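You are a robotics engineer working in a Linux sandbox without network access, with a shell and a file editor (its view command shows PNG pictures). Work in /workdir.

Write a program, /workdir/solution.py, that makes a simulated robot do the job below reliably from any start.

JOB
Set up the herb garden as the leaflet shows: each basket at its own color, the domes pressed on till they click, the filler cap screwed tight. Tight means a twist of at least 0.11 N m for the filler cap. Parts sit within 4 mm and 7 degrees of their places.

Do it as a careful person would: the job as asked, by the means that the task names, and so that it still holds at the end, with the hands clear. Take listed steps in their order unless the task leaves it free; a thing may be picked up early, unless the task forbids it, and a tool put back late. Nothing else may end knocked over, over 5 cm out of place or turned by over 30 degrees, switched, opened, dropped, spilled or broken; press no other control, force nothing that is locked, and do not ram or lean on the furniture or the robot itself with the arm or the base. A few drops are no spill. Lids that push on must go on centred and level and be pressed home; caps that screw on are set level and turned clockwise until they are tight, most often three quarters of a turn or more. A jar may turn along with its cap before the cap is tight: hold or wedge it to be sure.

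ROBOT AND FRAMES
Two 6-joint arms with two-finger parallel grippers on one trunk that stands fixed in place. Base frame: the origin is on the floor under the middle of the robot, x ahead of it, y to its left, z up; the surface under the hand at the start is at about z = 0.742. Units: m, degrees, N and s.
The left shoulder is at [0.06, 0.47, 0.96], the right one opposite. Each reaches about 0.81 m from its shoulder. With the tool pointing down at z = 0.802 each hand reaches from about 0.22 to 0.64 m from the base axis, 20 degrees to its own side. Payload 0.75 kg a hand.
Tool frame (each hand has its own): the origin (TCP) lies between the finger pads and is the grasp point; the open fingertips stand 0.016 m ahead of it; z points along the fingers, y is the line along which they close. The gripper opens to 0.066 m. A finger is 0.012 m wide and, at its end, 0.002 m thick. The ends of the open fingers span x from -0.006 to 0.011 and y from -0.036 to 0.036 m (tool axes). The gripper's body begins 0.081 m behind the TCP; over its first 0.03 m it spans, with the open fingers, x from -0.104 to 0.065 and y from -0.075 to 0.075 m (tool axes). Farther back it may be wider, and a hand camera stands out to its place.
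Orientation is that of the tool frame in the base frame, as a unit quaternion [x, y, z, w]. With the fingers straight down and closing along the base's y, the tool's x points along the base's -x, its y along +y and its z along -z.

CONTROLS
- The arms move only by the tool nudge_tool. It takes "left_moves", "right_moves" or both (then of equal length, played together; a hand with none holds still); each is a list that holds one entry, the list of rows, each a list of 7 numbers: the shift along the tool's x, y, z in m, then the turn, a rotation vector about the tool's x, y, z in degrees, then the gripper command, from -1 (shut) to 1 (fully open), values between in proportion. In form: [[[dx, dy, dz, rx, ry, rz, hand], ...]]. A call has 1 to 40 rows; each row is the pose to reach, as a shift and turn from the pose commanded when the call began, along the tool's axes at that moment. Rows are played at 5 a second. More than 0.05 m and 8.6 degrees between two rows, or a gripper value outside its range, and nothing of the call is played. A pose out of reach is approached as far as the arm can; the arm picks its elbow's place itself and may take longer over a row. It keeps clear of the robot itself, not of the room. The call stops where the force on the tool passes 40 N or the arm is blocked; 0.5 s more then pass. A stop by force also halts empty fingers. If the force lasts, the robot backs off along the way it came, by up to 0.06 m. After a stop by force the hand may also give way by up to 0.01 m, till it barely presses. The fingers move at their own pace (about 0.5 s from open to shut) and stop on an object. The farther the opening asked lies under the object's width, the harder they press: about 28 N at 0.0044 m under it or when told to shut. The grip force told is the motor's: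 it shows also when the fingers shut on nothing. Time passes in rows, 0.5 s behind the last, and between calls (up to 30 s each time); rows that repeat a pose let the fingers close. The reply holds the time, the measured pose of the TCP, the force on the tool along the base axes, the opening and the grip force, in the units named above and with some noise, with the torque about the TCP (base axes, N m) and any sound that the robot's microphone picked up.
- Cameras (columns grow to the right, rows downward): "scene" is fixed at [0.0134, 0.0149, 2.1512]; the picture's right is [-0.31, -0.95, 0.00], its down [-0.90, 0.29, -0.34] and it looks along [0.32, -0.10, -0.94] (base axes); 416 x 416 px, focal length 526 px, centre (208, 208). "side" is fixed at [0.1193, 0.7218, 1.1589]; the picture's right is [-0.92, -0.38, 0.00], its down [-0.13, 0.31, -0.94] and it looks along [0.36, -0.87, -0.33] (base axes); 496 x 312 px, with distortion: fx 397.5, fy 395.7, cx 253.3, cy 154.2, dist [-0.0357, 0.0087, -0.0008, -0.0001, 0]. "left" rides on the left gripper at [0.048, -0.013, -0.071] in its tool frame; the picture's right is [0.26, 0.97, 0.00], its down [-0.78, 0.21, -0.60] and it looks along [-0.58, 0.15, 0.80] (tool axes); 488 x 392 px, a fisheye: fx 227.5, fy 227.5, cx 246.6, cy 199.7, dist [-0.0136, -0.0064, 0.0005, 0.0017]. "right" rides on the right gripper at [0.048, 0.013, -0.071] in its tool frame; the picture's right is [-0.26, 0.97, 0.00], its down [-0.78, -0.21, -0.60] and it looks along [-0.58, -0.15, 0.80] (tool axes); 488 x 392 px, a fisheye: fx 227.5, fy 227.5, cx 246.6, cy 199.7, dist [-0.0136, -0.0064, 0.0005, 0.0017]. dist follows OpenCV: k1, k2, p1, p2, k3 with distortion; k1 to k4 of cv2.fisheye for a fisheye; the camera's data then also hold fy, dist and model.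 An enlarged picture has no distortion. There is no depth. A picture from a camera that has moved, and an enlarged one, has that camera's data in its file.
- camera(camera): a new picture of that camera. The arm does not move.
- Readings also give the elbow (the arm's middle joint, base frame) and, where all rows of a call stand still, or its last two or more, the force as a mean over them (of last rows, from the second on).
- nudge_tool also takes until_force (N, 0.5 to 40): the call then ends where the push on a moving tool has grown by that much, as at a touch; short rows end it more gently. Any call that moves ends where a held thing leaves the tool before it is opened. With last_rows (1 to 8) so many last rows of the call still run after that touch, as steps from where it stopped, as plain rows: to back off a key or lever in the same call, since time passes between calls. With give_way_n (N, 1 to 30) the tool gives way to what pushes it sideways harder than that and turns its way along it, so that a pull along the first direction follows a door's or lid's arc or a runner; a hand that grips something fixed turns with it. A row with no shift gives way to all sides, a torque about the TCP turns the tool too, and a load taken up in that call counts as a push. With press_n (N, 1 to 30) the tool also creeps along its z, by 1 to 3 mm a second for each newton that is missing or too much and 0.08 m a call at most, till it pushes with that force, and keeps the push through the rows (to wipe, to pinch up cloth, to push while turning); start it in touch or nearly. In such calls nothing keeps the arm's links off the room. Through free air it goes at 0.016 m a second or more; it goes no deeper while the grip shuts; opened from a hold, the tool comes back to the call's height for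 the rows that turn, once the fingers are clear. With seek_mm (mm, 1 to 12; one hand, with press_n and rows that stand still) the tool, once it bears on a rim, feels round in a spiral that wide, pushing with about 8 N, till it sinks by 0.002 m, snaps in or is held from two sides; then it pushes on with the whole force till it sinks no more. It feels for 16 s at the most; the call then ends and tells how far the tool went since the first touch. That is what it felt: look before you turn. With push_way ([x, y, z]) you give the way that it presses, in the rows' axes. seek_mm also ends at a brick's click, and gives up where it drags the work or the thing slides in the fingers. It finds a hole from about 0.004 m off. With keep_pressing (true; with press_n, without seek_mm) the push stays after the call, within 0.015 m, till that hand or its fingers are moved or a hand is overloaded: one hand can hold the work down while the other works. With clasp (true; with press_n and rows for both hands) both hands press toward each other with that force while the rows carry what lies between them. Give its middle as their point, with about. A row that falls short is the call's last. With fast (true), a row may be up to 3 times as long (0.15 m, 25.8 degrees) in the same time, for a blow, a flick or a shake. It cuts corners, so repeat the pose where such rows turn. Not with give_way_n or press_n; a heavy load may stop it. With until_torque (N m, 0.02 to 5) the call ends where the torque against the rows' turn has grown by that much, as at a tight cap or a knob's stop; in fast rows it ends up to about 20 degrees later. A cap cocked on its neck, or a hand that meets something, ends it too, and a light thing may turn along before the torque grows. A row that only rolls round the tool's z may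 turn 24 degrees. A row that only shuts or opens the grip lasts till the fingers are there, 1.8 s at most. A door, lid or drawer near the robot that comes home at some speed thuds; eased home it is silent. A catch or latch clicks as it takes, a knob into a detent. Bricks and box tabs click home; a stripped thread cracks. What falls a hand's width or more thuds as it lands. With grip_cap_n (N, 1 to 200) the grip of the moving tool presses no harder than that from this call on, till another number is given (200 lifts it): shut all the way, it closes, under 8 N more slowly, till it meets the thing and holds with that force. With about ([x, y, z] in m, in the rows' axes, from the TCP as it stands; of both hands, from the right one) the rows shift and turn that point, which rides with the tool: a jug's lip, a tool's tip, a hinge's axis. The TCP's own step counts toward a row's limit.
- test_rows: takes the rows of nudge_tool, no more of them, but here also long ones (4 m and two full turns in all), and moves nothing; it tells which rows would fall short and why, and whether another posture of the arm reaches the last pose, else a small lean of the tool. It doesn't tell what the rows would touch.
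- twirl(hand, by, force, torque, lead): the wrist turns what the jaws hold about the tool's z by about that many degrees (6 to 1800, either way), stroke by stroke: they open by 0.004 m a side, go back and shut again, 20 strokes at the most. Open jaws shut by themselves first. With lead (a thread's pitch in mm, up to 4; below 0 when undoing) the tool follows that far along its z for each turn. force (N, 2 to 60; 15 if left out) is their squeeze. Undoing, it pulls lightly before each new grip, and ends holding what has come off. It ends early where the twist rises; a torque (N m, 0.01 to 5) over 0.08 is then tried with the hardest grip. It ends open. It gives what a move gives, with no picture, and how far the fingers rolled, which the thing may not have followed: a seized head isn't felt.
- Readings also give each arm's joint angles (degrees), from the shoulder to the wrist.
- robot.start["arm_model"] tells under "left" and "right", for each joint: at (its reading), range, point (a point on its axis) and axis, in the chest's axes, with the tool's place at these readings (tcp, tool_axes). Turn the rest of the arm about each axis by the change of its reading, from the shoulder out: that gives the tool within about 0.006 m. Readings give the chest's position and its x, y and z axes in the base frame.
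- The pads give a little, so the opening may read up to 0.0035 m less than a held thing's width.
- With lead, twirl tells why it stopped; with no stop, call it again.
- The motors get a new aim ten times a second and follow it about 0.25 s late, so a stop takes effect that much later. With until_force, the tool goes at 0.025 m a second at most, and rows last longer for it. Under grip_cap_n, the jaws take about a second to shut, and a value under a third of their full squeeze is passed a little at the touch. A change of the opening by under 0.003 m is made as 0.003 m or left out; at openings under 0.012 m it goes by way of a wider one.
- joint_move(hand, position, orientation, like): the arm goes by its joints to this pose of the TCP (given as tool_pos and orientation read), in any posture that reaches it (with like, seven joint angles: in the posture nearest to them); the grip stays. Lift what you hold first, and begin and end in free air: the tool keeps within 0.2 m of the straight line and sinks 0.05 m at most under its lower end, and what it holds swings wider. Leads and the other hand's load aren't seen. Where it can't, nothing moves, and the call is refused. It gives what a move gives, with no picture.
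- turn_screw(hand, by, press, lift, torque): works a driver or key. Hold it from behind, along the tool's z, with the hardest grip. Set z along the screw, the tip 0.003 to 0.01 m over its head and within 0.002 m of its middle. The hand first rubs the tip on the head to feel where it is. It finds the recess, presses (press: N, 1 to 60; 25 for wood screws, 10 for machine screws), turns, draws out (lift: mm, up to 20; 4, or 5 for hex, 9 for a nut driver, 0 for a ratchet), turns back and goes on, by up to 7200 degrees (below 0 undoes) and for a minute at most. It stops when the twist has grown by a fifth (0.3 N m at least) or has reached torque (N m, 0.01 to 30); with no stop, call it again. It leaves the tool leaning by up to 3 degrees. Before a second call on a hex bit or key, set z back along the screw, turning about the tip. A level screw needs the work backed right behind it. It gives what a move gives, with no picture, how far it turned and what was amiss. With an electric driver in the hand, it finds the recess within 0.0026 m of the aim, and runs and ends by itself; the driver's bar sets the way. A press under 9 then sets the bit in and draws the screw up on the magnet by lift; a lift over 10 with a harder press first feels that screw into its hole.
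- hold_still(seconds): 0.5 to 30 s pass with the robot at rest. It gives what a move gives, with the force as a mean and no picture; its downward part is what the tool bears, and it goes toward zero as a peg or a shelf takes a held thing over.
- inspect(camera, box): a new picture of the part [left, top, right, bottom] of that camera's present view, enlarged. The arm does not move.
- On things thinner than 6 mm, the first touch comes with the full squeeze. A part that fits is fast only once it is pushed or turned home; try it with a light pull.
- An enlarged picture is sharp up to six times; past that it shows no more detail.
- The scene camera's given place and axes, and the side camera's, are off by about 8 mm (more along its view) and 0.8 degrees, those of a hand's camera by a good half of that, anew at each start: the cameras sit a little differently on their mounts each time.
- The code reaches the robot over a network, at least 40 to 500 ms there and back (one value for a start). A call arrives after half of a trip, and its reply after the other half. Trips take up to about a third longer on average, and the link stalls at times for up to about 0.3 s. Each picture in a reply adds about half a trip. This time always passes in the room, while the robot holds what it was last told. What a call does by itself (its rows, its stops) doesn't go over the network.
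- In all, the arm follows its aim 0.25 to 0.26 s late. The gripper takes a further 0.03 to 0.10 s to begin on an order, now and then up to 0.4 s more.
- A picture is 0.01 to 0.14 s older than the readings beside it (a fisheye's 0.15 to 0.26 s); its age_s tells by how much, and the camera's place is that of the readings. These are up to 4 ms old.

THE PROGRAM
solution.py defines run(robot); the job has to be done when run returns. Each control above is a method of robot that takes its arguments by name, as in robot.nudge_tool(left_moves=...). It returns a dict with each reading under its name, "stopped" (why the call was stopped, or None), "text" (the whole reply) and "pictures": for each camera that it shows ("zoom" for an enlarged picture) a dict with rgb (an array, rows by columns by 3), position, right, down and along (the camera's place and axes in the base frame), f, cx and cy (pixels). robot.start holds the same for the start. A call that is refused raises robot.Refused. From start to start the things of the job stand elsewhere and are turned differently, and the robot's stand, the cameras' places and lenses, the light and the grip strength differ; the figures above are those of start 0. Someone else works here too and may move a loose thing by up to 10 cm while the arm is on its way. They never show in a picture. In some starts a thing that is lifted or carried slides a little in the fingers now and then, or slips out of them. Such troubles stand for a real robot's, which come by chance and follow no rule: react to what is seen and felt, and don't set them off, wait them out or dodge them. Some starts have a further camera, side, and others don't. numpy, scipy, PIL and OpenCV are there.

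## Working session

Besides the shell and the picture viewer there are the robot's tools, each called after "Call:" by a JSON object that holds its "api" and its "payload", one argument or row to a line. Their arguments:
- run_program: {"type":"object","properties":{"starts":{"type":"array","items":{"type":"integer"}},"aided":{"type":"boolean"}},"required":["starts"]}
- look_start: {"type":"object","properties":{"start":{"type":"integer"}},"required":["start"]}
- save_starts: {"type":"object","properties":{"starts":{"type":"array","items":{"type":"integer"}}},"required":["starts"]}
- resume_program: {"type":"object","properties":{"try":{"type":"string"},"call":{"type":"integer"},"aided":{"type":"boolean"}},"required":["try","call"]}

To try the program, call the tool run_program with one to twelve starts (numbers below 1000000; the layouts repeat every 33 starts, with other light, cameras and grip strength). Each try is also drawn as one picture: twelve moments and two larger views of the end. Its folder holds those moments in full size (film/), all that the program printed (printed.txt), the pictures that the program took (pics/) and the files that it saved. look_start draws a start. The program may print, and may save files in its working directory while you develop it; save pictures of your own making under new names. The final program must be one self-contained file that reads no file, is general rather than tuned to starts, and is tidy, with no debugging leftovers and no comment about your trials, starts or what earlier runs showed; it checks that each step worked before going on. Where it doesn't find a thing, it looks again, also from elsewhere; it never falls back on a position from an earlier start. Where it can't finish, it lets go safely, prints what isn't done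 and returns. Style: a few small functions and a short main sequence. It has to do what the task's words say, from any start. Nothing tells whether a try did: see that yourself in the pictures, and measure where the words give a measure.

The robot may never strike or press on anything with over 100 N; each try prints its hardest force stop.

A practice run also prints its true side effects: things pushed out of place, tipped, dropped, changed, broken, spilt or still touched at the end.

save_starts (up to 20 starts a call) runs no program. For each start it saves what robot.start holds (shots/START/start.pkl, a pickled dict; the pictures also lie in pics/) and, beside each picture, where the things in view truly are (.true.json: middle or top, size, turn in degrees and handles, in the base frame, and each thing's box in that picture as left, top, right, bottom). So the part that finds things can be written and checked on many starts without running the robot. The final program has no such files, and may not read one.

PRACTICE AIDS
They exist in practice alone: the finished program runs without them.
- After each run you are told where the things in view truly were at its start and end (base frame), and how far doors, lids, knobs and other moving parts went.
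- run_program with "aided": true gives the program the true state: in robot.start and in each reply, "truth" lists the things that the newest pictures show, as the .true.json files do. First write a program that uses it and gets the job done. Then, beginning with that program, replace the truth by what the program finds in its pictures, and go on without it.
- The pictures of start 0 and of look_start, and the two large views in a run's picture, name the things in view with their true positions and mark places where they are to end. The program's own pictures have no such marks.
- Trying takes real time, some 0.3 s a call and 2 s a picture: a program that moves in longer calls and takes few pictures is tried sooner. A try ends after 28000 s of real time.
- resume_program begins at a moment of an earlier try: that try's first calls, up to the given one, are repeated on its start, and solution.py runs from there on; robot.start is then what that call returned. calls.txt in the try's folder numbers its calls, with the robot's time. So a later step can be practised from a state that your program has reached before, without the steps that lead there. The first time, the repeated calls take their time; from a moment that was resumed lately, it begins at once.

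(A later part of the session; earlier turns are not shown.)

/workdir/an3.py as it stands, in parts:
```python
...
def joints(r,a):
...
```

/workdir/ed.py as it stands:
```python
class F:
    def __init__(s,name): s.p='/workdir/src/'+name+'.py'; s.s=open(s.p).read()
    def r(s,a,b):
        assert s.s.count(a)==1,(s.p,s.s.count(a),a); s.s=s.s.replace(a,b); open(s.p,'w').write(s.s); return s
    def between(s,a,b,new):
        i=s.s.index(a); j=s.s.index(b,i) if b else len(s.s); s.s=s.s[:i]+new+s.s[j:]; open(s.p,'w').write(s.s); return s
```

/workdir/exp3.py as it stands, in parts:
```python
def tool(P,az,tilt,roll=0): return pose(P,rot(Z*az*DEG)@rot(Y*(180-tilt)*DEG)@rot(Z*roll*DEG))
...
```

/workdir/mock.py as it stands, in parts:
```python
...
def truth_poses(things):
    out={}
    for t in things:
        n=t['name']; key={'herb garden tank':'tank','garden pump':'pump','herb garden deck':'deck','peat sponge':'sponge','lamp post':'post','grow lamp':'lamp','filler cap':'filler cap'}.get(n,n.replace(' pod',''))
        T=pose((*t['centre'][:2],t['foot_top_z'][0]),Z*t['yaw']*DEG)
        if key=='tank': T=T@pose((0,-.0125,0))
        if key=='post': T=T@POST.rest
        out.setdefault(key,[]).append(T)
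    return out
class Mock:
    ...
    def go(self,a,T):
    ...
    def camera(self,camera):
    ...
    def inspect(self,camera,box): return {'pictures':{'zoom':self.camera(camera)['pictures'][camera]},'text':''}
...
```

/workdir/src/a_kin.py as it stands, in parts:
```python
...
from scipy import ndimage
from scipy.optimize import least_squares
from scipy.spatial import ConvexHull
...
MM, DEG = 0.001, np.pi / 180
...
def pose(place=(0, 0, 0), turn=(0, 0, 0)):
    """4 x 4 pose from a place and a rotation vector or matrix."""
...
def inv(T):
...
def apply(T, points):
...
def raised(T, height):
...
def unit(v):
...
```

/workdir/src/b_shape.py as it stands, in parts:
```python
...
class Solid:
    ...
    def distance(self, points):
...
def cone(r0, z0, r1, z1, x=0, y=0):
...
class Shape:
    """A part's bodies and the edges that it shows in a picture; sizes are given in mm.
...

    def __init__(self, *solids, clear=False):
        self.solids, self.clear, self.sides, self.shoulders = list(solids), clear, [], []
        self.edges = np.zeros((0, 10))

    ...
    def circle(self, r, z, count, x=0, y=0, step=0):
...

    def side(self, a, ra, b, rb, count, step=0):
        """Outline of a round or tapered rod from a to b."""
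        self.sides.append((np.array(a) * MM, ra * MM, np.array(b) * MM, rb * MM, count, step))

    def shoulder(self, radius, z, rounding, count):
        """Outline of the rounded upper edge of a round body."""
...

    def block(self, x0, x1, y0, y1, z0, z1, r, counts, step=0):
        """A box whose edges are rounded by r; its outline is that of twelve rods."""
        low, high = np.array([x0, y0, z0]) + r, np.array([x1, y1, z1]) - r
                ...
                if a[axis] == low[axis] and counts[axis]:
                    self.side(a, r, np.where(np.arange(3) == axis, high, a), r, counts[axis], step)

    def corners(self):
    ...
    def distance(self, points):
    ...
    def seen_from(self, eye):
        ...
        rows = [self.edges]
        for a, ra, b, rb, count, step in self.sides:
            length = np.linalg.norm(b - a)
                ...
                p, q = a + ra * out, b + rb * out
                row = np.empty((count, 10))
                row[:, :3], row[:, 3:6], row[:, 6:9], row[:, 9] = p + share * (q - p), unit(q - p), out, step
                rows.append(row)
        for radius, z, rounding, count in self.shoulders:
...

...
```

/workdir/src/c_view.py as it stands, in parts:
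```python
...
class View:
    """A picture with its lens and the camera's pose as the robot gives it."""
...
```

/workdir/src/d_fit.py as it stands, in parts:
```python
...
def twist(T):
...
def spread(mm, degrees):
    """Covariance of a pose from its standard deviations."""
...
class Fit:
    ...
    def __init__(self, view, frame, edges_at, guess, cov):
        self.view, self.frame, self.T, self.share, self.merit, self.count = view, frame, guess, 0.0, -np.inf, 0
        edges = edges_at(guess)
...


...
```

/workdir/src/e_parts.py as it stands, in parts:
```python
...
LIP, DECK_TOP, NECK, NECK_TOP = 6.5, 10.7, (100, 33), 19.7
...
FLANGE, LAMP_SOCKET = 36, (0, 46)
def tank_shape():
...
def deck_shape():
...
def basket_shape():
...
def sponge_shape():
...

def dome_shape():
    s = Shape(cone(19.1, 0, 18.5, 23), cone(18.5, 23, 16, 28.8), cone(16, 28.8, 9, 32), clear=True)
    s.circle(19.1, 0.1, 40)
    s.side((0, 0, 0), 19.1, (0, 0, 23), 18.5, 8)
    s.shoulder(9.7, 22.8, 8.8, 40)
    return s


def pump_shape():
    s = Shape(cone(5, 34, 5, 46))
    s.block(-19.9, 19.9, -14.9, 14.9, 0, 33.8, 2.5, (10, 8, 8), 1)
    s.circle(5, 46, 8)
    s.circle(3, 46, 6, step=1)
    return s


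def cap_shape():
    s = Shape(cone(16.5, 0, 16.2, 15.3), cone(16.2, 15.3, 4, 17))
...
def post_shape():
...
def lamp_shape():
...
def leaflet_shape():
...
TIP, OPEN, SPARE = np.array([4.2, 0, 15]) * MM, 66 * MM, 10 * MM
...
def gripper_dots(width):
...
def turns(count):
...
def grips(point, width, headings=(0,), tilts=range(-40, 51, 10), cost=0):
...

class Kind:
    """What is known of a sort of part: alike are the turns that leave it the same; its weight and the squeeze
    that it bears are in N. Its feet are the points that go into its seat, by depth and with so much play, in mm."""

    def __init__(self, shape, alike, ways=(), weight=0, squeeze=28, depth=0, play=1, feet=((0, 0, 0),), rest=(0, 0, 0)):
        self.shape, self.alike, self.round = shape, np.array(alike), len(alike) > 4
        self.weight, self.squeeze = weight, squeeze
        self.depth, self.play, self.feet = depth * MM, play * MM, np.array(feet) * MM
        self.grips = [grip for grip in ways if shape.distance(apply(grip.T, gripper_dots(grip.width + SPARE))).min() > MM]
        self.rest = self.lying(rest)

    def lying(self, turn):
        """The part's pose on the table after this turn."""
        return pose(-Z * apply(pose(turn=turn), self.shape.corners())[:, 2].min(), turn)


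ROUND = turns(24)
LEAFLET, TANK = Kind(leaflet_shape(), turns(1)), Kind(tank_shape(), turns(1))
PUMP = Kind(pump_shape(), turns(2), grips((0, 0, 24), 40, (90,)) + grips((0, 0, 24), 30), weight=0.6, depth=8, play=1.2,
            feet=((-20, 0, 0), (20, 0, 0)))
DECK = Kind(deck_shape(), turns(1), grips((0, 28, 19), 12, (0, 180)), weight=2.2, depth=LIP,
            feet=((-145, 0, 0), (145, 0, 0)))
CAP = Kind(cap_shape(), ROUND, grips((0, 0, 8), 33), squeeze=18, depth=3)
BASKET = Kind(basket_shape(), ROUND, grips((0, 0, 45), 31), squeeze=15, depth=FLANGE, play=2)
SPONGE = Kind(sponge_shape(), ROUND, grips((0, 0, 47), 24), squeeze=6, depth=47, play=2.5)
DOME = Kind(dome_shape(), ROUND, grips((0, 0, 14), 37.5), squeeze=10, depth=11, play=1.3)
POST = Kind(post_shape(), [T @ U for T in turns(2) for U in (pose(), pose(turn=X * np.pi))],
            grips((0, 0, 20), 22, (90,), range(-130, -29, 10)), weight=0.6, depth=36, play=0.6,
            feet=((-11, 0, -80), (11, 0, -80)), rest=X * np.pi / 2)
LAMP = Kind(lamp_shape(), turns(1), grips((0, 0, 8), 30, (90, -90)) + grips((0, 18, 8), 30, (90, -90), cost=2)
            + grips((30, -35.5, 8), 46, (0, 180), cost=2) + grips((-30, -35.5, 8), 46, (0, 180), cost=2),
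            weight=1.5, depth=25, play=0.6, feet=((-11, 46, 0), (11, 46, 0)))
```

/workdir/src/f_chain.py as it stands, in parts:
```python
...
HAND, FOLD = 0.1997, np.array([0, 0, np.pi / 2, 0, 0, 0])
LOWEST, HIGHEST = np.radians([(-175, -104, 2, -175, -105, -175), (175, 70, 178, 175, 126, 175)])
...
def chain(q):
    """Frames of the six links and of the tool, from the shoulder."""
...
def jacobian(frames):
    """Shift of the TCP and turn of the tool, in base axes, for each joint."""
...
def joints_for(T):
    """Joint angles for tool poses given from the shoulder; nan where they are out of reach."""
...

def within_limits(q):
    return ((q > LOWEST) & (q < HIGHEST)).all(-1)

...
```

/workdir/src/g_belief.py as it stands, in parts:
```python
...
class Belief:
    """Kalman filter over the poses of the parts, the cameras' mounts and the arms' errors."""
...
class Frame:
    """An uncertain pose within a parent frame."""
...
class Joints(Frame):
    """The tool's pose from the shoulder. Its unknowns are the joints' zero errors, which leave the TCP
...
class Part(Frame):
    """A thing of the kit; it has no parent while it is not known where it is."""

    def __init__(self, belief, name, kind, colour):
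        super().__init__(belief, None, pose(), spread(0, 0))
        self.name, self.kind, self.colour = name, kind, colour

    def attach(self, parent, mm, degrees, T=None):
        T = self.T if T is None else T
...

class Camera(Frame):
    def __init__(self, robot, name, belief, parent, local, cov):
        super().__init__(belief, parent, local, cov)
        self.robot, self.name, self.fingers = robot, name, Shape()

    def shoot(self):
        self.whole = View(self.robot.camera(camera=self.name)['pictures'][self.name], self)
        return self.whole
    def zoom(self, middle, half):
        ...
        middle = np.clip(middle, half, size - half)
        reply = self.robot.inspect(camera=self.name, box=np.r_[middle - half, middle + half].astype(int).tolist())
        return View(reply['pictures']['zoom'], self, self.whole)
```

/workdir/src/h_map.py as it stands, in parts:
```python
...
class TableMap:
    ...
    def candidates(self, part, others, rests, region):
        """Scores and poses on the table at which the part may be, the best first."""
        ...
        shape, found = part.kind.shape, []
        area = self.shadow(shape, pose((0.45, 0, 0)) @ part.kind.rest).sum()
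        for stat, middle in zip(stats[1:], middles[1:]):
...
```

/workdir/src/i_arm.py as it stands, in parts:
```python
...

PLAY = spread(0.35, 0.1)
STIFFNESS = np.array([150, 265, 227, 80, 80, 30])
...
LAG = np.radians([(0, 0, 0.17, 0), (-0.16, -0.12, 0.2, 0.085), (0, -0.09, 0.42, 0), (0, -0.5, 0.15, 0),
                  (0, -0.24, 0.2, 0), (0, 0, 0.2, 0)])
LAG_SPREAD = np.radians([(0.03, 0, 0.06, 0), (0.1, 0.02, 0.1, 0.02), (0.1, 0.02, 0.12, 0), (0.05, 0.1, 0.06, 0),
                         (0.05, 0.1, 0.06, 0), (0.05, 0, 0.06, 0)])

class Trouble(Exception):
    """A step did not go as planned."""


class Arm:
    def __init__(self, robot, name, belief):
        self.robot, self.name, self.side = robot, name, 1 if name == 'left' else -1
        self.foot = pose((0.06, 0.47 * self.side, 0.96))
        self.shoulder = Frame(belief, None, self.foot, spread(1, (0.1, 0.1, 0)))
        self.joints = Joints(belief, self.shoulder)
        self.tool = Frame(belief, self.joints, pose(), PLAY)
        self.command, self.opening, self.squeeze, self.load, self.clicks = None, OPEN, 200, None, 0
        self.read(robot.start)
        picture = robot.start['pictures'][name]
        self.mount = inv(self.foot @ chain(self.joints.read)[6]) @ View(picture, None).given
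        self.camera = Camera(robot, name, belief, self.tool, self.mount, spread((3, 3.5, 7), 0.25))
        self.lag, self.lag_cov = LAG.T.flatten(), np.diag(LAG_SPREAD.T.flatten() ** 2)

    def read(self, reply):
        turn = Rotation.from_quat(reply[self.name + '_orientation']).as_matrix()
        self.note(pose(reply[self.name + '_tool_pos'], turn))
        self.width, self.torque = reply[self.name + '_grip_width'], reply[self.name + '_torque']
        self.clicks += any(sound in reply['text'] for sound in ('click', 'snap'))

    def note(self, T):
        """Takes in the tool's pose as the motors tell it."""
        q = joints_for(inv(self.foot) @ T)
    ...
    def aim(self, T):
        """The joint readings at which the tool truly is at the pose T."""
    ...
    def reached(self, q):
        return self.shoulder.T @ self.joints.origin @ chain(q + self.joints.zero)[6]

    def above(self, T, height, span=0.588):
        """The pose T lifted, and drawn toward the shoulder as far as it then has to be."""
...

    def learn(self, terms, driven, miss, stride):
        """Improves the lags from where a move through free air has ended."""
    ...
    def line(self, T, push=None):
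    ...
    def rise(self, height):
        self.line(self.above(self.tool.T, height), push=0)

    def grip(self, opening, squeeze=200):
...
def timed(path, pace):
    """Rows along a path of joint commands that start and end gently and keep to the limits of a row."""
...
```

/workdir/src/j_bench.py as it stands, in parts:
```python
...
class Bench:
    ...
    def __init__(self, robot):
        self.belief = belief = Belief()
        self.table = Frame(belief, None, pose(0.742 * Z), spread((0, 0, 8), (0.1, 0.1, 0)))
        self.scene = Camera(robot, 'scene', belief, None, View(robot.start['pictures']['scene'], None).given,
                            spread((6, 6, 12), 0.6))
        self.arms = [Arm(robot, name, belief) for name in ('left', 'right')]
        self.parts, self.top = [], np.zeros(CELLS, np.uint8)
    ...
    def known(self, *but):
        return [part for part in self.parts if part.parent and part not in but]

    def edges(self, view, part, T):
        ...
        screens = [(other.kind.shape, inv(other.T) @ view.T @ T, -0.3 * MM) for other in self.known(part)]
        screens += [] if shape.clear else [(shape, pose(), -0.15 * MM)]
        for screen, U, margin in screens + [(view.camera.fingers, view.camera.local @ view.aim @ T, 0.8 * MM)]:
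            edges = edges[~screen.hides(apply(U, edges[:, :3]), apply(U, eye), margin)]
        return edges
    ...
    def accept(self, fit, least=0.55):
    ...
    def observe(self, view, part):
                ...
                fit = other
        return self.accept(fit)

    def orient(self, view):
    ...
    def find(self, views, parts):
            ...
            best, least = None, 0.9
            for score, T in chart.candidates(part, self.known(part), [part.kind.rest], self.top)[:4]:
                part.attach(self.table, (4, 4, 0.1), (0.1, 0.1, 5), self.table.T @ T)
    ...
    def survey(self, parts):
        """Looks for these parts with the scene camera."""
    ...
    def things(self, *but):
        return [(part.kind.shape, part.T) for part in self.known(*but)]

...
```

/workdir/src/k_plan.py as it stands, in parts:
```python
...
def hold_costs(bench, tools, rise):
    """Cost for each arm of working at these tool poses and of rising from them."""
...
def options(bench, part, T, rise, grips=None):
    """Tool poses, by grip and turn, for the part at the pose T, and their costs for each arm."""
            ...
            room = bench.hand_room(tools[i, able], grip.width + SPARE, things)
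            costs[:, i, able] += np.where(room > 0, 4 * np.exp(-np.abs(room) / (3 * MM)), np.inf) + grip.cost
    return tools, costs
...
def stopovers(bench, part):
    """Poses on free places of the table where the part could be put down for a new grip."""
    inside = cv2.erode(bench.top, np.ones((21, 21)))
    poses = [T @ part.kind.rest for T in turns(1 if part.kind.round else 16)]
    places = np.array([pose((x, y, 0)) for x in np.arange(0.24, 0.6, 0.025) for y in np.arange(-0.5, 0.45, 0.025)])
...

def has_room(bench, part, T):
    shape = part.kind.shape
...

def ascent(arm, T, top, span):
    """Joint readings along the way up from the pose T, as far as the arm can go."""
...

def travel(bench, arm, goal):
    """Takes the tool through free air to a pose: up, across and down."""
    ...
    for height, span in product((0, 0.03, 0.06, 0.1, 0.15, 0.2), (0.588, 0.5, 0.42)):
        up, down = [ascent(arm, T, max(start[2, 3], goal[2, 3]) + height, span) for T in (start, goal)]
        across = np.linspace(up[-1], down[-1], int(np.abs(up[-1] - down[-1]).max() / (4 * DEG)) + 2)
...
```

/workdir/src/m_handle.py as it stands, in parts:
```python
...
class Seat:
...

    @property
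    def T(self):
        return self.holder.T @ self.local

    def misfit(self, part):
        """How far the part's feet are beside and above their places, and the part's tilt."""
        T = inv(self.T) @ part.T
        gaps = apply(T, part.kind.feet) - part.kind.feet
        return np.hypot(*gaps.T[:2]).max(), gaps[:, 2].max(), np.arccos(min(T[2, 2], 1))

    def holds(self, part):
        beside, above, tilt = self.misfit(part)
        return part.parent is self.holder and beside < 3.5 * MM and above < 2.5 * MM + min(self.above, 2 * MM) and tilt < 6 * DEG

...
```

```bash
cd /workdir && cp -r src src_014 && cat > t.py <<'E'
from ed import F
F('a_kin').r("from scipy.optimize import least_squares","from scipy.optimize import linear_sum_assignment")
F('b_shape').r("def __init__(self, *solids, clear=False):\n        self.solids, self.clear, self.sides, self.shoulders = list(solids), clear, [], []","def __init__(self, *solids):\n        self.solids, self.sides, self.shoulders = list(solids), [], []")
F('e_parts').between("def dome_shape","def cap_shape",'''def dome_shape():
    s = Shape(cone(19.1, 0, 18.95, 21), cone(18.95, 21, 15.8, 28.3), cone(15.8, 28.3, 8.4, 31.5))
    s.circle(19.1, 0.1, 48)
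    s.side((0, 0, 0), 19.1, (0, 0, 21), 18.95, 8)
    s.shoulder(8.45, 21, 10.5, 40)
    return s


def pump_shape():
    s = Shape(cone(5, 34, 5, 46))
    s.block(-19.9, 19.9, -14.9, 14.9, 0, 33.8, 2.5, (10, 8, 8))
    s.circle(5, 46, 14)
    s.circle(3.2, 46, 10, step=1)
    return s


''').r("def block(self","def block(self") if False else None
f=F('e_parts').between("def dome_shape","def cap_shape",'''def dome_shape():
    s = Shape(cone(19.1, 0, 18.95, 21), cone(18.95, 21, 15.8, 28.3), cone(15.8, 28.3, 8.4, 31.5))
    s.circle(19.1, 0.1, 48)
    s.side((0, 0, 0), 19.1, (0, 0, 21), 18.95, 8)
    s.shoulder(8.45, 21, 10.5, 40)
    return s


def pump_shape():
    s = Shape(cone(5, 34, 5, 46))
    s.block(-19.9, 19.9, -14.9, 14.9, 0, 33.8, 2.5, (10, 8, 8))
    s.circle(5, 46, 14)
    s.circle(3.2, 46, 10, step=1)
    return s


''').between("class Kind:",None,'''class Kind:
    """What is known of a sort of part: alike are the turns that leave it the same; its weight and the squeeze
    that it bears are in N. Its feet are the points that go into its seat, by depth and with so much play, in mm.
    rests are the turns in degrees with which it can lie on the table, the usual one first."""

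    def __init__(self, shape, alike, ways=(), weight=0, squeeze=28, depth=0, play=1, feet=(0 * X,), rests=(0 * X,)):
        self.shape, self.alike, self.round = shape, np.array(alike), len(alike) > 4
        self.weight, self.squeeze = weight, squeeze
        self.depth, self.play, self.feet = depth * MM, play * MM, np.array(feet) * MM
        self.grips = [grip for grip in ways if shape.distance(apply(grip.T, gripper_dots(grip.width + SPARE))).min() > MM]
        self.rests = [self.lying(turn * DEG) for turn in rests]
        self.middle = (shape.corners().max(0) + shape.corners().min(0)) / 2

    def lying(self, turn):
        """The part's pose on the table after this turn."""
        return pose(-Z * apply(pose(turn=turn), self.shape.corners())[:, 2].min(), turn)


ROUND = turns(24)
LEAFLET, TANK = Kind(leaflet_shape(), turns(1)), Kind(tank_shape(), turns(1))
PUMP = Kind(pump_shape(), turns(2), grips((0, 0, 24), 40, (90,)) + grips((0, 0, 24), 30), weight=0.6, depth=8,
            feet=((-20, 0, 0), (20, 0, 0)), rests=(0 * X, 90 * X, 90 * Y))
DECK = Kind(deck_shape(), turns(1), grips((0, 28, 19), 12, (0, 180)), weight=2.2, depth=LIP,
            feet=((-145, 0, 0), (145, 0, 0), (0, -50, 0), (0, 50, 0)))
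CAP = Kind(cap_shape(), ROUND, grips((0, 0, 8), 33), squeeze=18, depth=3, rests=(0 * X, 90 * X))
BASKET = Kind(basket_shape(), ROUND, grips((0, 0, 45), 31), squeeze=15, depth=FLANGE, play=2, rests=(0 * X, 76.6 * X))
SPONGE = Kind(sponge_shape(), ROUND, grips((0, 0, 47), 24), squeeze=6, depth=47, play=2.5, rests=(0 * X, 86 * X))
DOME = Kind(dome_shape(), ROUND, grips((0, 0, 14), 37.5), squeeze=10, depth=11, play=1.2, rests=(0 * X, 90 * X))
POST = Kind(post_shape(), [T @ U for T in turns(2) for U in (pose(), pose(turn=X * np.pi))],
            grips((0, 0, 20), 22, (90,), range(-130, -29, 10)) + grips((0, 0, 20), 16, (0,), range(-130, -29, 10), 1),
            weight=0.6, depth=36, play=0.7, feet=((-11, 0, -80), (11, 0, -80)), rests=(90 * X, 90 * Y))
LAMP = Kind(lamp_shape(), turns(1), grips((0, 0, 8), 30, (90, -90)) + grips((0, 18, 8), 30, (90, -90), cost=2)
            + grips((30, -35.5, 8), 46, (0, 180), cost=2) + grips((-30, -35.5, 8), 46, (0, 180), cost=2),
            weight=1.5, depth=28, play=0.7, feet=((-11, 46, 0), (11, 46, 0)))
''')
F('b_shape').r("counts, step=0):\n        \"\"\"A box","counts):\n        \"\"\"A box").r("r, counts[axis], step)","r, counts[axis])").r("def side(self, a, ra, b, rb, count, step=0):","def side(self, a, ra, b, rb, count):").r("rb * MM, count, step))","rb * MM, count))").r("for a, ra, b, rb, count, step in self.sides","for a, ra, b, rb, count in self.sides").r('''                row = np.empty((count, 10))
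                row[:, :3], row[:, 3:6], row[:, 6:9], row[:, 9] = p + share * (q - p), unit(q - p), out, step
''','''                row = np.zeros((count, 10))
                row[:, :3], row[:, 3:6], row[:, 6:9] = p + share * (q - p), unit(q - p), out
''')
F('g_belief').r('''    def attach(self, parent, mm''','''    @property
    def located(self):
        return self.parent.located if isinstance(self.parent, Part) else self.parent is not None

    @property
    def middle(self):
        return apply(self.T, self.kind.middle)

    def loosen(self, cov):
        free = np.r_[np.ones(5), not self.kind.round]
        super().loosen(cov * free * free[:, None])

    def attach(self, parent, mm''').r('''class Camera(Frame):
    def __init__(self, robot, name, belief, parent, local, cov):
        super().__init__(belief, parent, local, cov)
        self.robot, self.name, self.fingers = robot, name, Shape()

    def shoot(self):
        self.whole = View(self.robot.camera(camera=self.name)''','''class Trouble(Exception):
    """A step did not go as planned."""


class Link:
    """Calls the robot's controls and counts the clicks that it hears."""

    def __init__(self, robot):
        self.robot, self.start, self.clicks = robot, robot.start, 0

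    def call(self, control, **arguments):
        try:
            reply = getattr(self.robot, control)(**arguments)
        except self.robot.Refused as refusal:
            raise Trouble(refusal) from refusal
        self.clicks += any(sound in reply['text'] for sound in ('click', 'snap'))
        return reply


class Camera(Frame):
    def __init__(self, link, name, belief, parent, local, cov):
        super().__init__(belief, parent, local, cov)
        self.link, self.name, self.fingers = link, name, Shape()

    def shoot(self):
        self.whole = View(self.link.call('camera', camera=self.name)''').r("self.robot.inspect(camera","self.link.call('inspect', camera")
F('i_arm').between("class Trouble","    def note(",'''class Arm:
    def __init__(self, link, name, belief):
        self.link, self.name, self.side = link, name, 1 if name == 'left' else -1
        self.foot = pose((0.06, 0.47 * self.side, 0.96))
        self.shoulder = Frame(belief, None, self.foot, spread(1, (0.1, 0.1, 0)))
        self.joints = Joints(belief, self.shoulder)
        self.tool = Frame(belief, self.joints, pose(), PLAY)
        self.command, self.opening, self.squeeze, self.load, self.hold = None, OPEN, 200, None, None
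        self.read(link.start)
        self.mount = inv(self.foot @ chain(self.joints.read)[6]) @ View(link.start['pictures'][name], None).given
        self.camera = Camera(link, name, belief, self.tool, self.mount, spread((3, 3.5, 7), 0.25))
        self.lag, self.lag_cov = LAG.T.flatten(), np.diag(LAG_SPREAD.T.flatten() ** 2)

    def read(self, reply):
        turn = Rotation.from_quat(reply[self.name + '_orientation']).as_matrix()
        self.note(pose(reply[self.name + '_tool_pos'], turn))
        self.width, self.angles = reply[self.name + '_grip_width'], reply[self.name + '_joint angles']
        self.push, self.torque = reply[self.name + '_wrist_force'][2], -turn[:, 2] @ reply[self.name + '_torque']

''').between("    def above(","    def learn(",'''    def lifted(self, T, height, span):
        """The pose T lifted, and drawn in till the wrist is within the span from the shoulder."""
        wrist = apply(raised(T, height), -HAND * Z) - self.shoulder.T[:3, 3] - self.joints.origin[:3, 3]
        excess = np.hypot(*wrist[:2]) - np.sqrt(max(span ** 2 - wrist[2] ** 2, 0.01))
        return pose(np.r_[-unit(wrist[:2]) * max(excess, 0), height]) @ T

    def ascent(self, T, height, span=SPAN):
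        """Joint readings along the way up from the pose T, as far as the arm can go."""
        poses = [self.lifted(T, h, SPAN) for h in np.linspace(0, height, int(height / 0.015) + 2)]
        path = self.aim(np.array(poses + [self.lifted(T, height, span)] * (span < SPAN)))
        if not within_limits(path[0]):
            raise Trouble('it is out of reach')
        return path[np.logical_and.accumulate(within_limits(path, 3 * DEG) | (np.arange(len(path)) == 0))]

    def above(self, T, height):
        return self.reached(self.ascent(T, height)[-1])

    def reset(self):
        """Makes the commanded pose known, which all rows are reckoned from."""
        T = self.foot @ chain(self.ascent(self.tool.T, 0.015)[-1])[6]
        self.read(self.link.call('joint_move', hand=self.name, position=T[:3, 3].tolist(), like=list(self.angles),
                                 orientation=Rotation.from_matrix(T[:3, :3]).as_quat().tolist()))
        self.command = joints_for(inv(self.foot) @ T)

    def play(self, commands):
        """Sends joint commands as rows."""
        for first in range(0, len(commands), 40):
            start, batch = inv(chain(self.command)[6]), commands[first:first + 40]
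            rows = [[*twist(start @ chain(q)[6]) / (1, 1, 1, DEG, DEG, DEG), 2 * self.opening / OPEN - 1] for q in batch]
            reply = self.link.call('nudge_tool', grip_cap_n=self.squeeze, **{self.name + '_moves': [np.array(rows).tolist()]})
            self.read(reply)
            self.command = self.joints.read if reply['stopped'] else batch[-1]
            if reply['stopped']:
                raise Trouble(reply['stopped'])

    def follow(self, path, pace, push=None):
        """Moves along joint readings, leading each joint by its lag. A move that may touch something
        is given a push: the force in N with which it bears down."""
        commands, last = [self.command], self.joints.read
        lift = (self.load.kind.weight if self.load else 0) - (push or 0)
        for q in path:
            frames, way = chain(q), np.tanh((q - last) * len(path) / (0.05 * DEG))
            load = weight(frames)
            terms = np.hstack([np.diag(term) for term in (np.ones(6), load, way, way * np.abs(load))])
            lead = terms @ self.lag + lift * jacobian(frames)[2] / STIFFNESS
            commands += [last + lead, q + lead]
            last = q
        self.play(timed(np.array(commands), pace))
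        if push is None:
            self.learn(terms, np.abs(way) > 0.7, last - self.joints.read, np.linalg.norm(last - commands[0]))

''').r("self.line(self.above(self.tool.T, height), push=0)","path = self.ascent(self.tool.T, height)\n        self.follow(path[len(path) > 1:], 0.5, push=0)").r("PLAY = spread(0.35, 0.1)","PLAY, SPAN = spread(0.35, 0.1), 0.588").r("chain(q + self.joints.zero)[6]","chain(q + self.joints.zero)[6] @ self.tool.local")
F('f_chain').r("def within_limits(q):\n    return ((q > LOWEST) & (q < HIGHEST)).all(-1)","def within_limits(q, margin=0):\n    return ((q > LOWEST + margin) & (q < HIGHEST - margin)).all(-1)")
F('k_plan').between("def ascent(","def travel(","").r("[ascent(arm, T, max(start[2, 3], goal[2, 3]) + height, span)","[arm.ascent(T, max(start[2, 3], goal[2, 3]) + height - T[2, 3], span)").r("T @ part.kind.rest for","T @ part.kind.rests[0] for").r("np.inf) + grip.cost","np.inf)\n            costs[:, i] += grip.cost + part.failed.count(grip)").r('''def has_room(''','''def free_place(bench, arm):
    """A pose on the table at which the arm can put down what it holds."""
    part, index = arm.load, bench.arms.index(arm)
    poses = stopovers(bench, part)
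    costs = hold_costs(bench, poses[:, None] @ part.kind.alike @ arm.hold.T, 0.03)[index].min(1)
    for T in poses[np.argsort(costs)[:np.isfinite(costs).sum()]]:
        if has_room(bench, part, T) and np.isfinite(options(bench, part, T, 0.03, [arm.hold])[1][index].min()):
            return T
    raise Trouble('there is no place to put it down')


def has_room(''')
F('g_belief').r("self.name, self.kind, self.colour = name, kind, colour","self.name, self.kind, self.colour, self.failed = name, kind, colour, []").r('''"""A thing of the kit; it has no parent while it is not known where it is."""''','''"""A thing of the kit. It has no parent while it is not known where it is; failed lists grips that went wrong."""''')
F('h_map').r("part.kind.rest).sum()","rests[0]).sum()")
F('j_bench').r("        self.belief = belief = Belief()\n","        self.link, self.belief = link, belief = Link(robot), Belief()\n").r("Camera(robot, 'scene'","Camera(link, 'scene'").r("Arm(robot, name","Arm(link, name").r("if part.parent and part not in but","if part.located and part not in but").r('''        screens += [] if shape.clear else [(shape, pose(), -0.15 * MM)]
        for screen, U, margin in screens + [(view.camera.fingers, view.camera.local @ view.aim @ T, 0.8 * MM)]:
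''','''        screens += [(shape, pose(), -0.15 * MM), (view.camera.fingers, view.camera.local @ view.aim @ T, 0.8 * MM)]
        for screen, U, margin in screens:
''').r("        return self.accept(fit)\n","        jump = np.linalg.norm(apply(view.T @ fit.T, fit.middle) - apply(part.T, fit.middle))\n        return self.accept(fit, min(0.55 + 0.05 * jump / MM, 0.72)) and fit.count >= 20\n").r("        return [(part.kind.shape, part.T) for part in self.known(*but)]","        return [(part.kind.shape, part.T) for part in self.known(*but) if part.parent not in but]")
F('d_fit').r("        self.view, self.frame, self.T, self.share, self.merit, self.count = view, frame, guess, 0.0, -np.inf, 0","        self.view, self.frame, self.T = view, frame, guess\n        self.share, self.merit, self.count, self.middle = 0.0, -np.inf, 0, np.zeros(3)")
E
python3 t.py; sed -i 's/POST.rest$/POST.rests[0]/' mock.py; cat > t2.py <<'E'
from surv import *
def cands(b,c,views,part,rests):
    out=[]
    for score,T in c.candidates(part,b.known(part),rests,b.top)[:6]:
        part.attach(b.table,(4,4,.1),(.1,.1,5),b.table.T@T)
        fit=b.fit(max(views,key=lambda view:view.margin(apply(part.T,part.kind.shape.corners()))),part)
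        out.append((score,fit.share,part.middle,np.argmax([T[2,:3]@r[2,:3] for r in rests]),fit.merit))
    return sorted(out,key=lambda o:-o[0]-o[1])
if __name__=='__main__':
  S={}
  for run,st in ((14,0),(14,1),(14,2),(14,4),(14,5),(9,3),(9,11)):
    b,c,v=survey(run,st)
    print(st,[p.name for p in b.parts if not p.parent],end=' ')
    for p in b.known():
        T0=p.T; m=p.middle; o=cands(b,c,v,p,p.kind.rests); p.attach(b.table,1,1,T0); k=p.name.split()[-1]
        near=lambda x:np.linalg.norm(x[2]-m)<.05
        t=[x for x in o if near(x) and x[3]==0]; w=[x for x in o if near(x) and x[3]]; f=[x for x in o if not near(x)]
        if t: S.setdefault(k,[]).append((t[0][0],t[0][1],sum(t[0][:2]),sum(w[0][:2])-sum(t[0][:2]) if w else -1,sum(f[0][:2]) if f else 0))
  print()
  for k,r in S.items(): r=np.array(r); print('%-8s'%k,'min score,share,sum',r.min(0)[:3],'med',np.median(r,0)[:3],'wrong rest',np.sort(r[:,3])[-3:],'false',np.sort(r[:,4])[-3:])
E
sed -i 's/\[part.kind.rest\]/part.kind.rests[:1]/' src/j_bench.py; python3 t2.py
```

```text
Traceback (most recent call last):
  File "/workdir/t2.py", line 12, in <module>
    b,c,v=survey(run,st)
          ~~~~~~^^^^^^^^
  File "/workdir/surv.py", line 15, in survey
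    b=Bench(Replay()); charts=[]; init=TableMap.__init__
  File "/workdir/src/j_bench.py", line 18, in __init__
    self.leaflet, self.tank = self.add('leaflet', LEAFLET, 'white'), self.add('tank', TANK, 'white')
                              ~~~~~~~~^^^^^^^^^^^^^^^^^^^^^^^^^^^^^
  File "/workdir/src/j_bench.py", line 30, in add
    self.parts.append(Part(self.belief, name, kind, colour))
                      ~~~~^^^^^^^^^^^^^^^^^^^^^^^^^^^^^^^^^
  File "/workdir/src/g_belief.py", line 95, in __init__
    super().__init__(belief, None, pose(), spread(0, 0))
    ~~~~~~~~~~~~~~~~^^^^^^^^^^^^^^^^^^^^^^^^^^^^^^^^^^^^
  File "/workdir/src/g_belief.py", line 30, in __init__
    self.put(parent, local, cov)
    ~~~~~~~~^^^^^^^^^^^^^^^^^^^^
  File "/workdir/src/g_belief.py", line 37, in put
    self.loosen((1 - keep ** 2) * cov)
    ~~~~~~~~~~~^^^^^^^^^^^^^^^^^^^^^^^
  File "/workdir/src/g_belief.py", line 107, in loosen
    free = np.r_[np.ones(5), not self.kind.round]
                                 ^^^^^^^^^
AttributeError: 'Part' object has no attribute 'kind'
```

```bash
cd /workdir && ls && wc -l src/*.py
```

```text
__pycache__
an1.py
an3.py
armfit.pkl
armfit.py
armfit2.py
armfit3.py
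boxfit.py
build.sh
chk.py
dump.py
ed.py
ev.py
ev2.py
exp1.py
exp2.py
exp3.py
fing.pkl
fing.py
fing2.py
geo.py
geo0.pkl
geo1.pkl
geo1a.pkl
geo2.py
geo_init.py
lay.py
lib.py
logs.py
low.sh
mock.py
mock_patch.py
mont.py
obs
pics
replay.py
rp
runs
seg.sh
shots
show.py
solution.py
src
src_014
start0
surv.py
t.py
t2.py
v
x.py
x1.py
   55 src/a_kin.py
  144 src/b_shape.py
   88 src/c_view.py
  114 src/d_fit.py
   71 src/dev.py
  197 src/e_parts.py
   55 src/f_chain.py
  162 src/g_belief.py
  108 src/h_map.py
  143 src/i_arm.py
  140 src/j_bench.py
  130 src/k_plan.py
   56 src/l_look.py
  166 src/m_handle.py
   80 src/n_finish.py
   39 src/y_main.py
 1748 total
```

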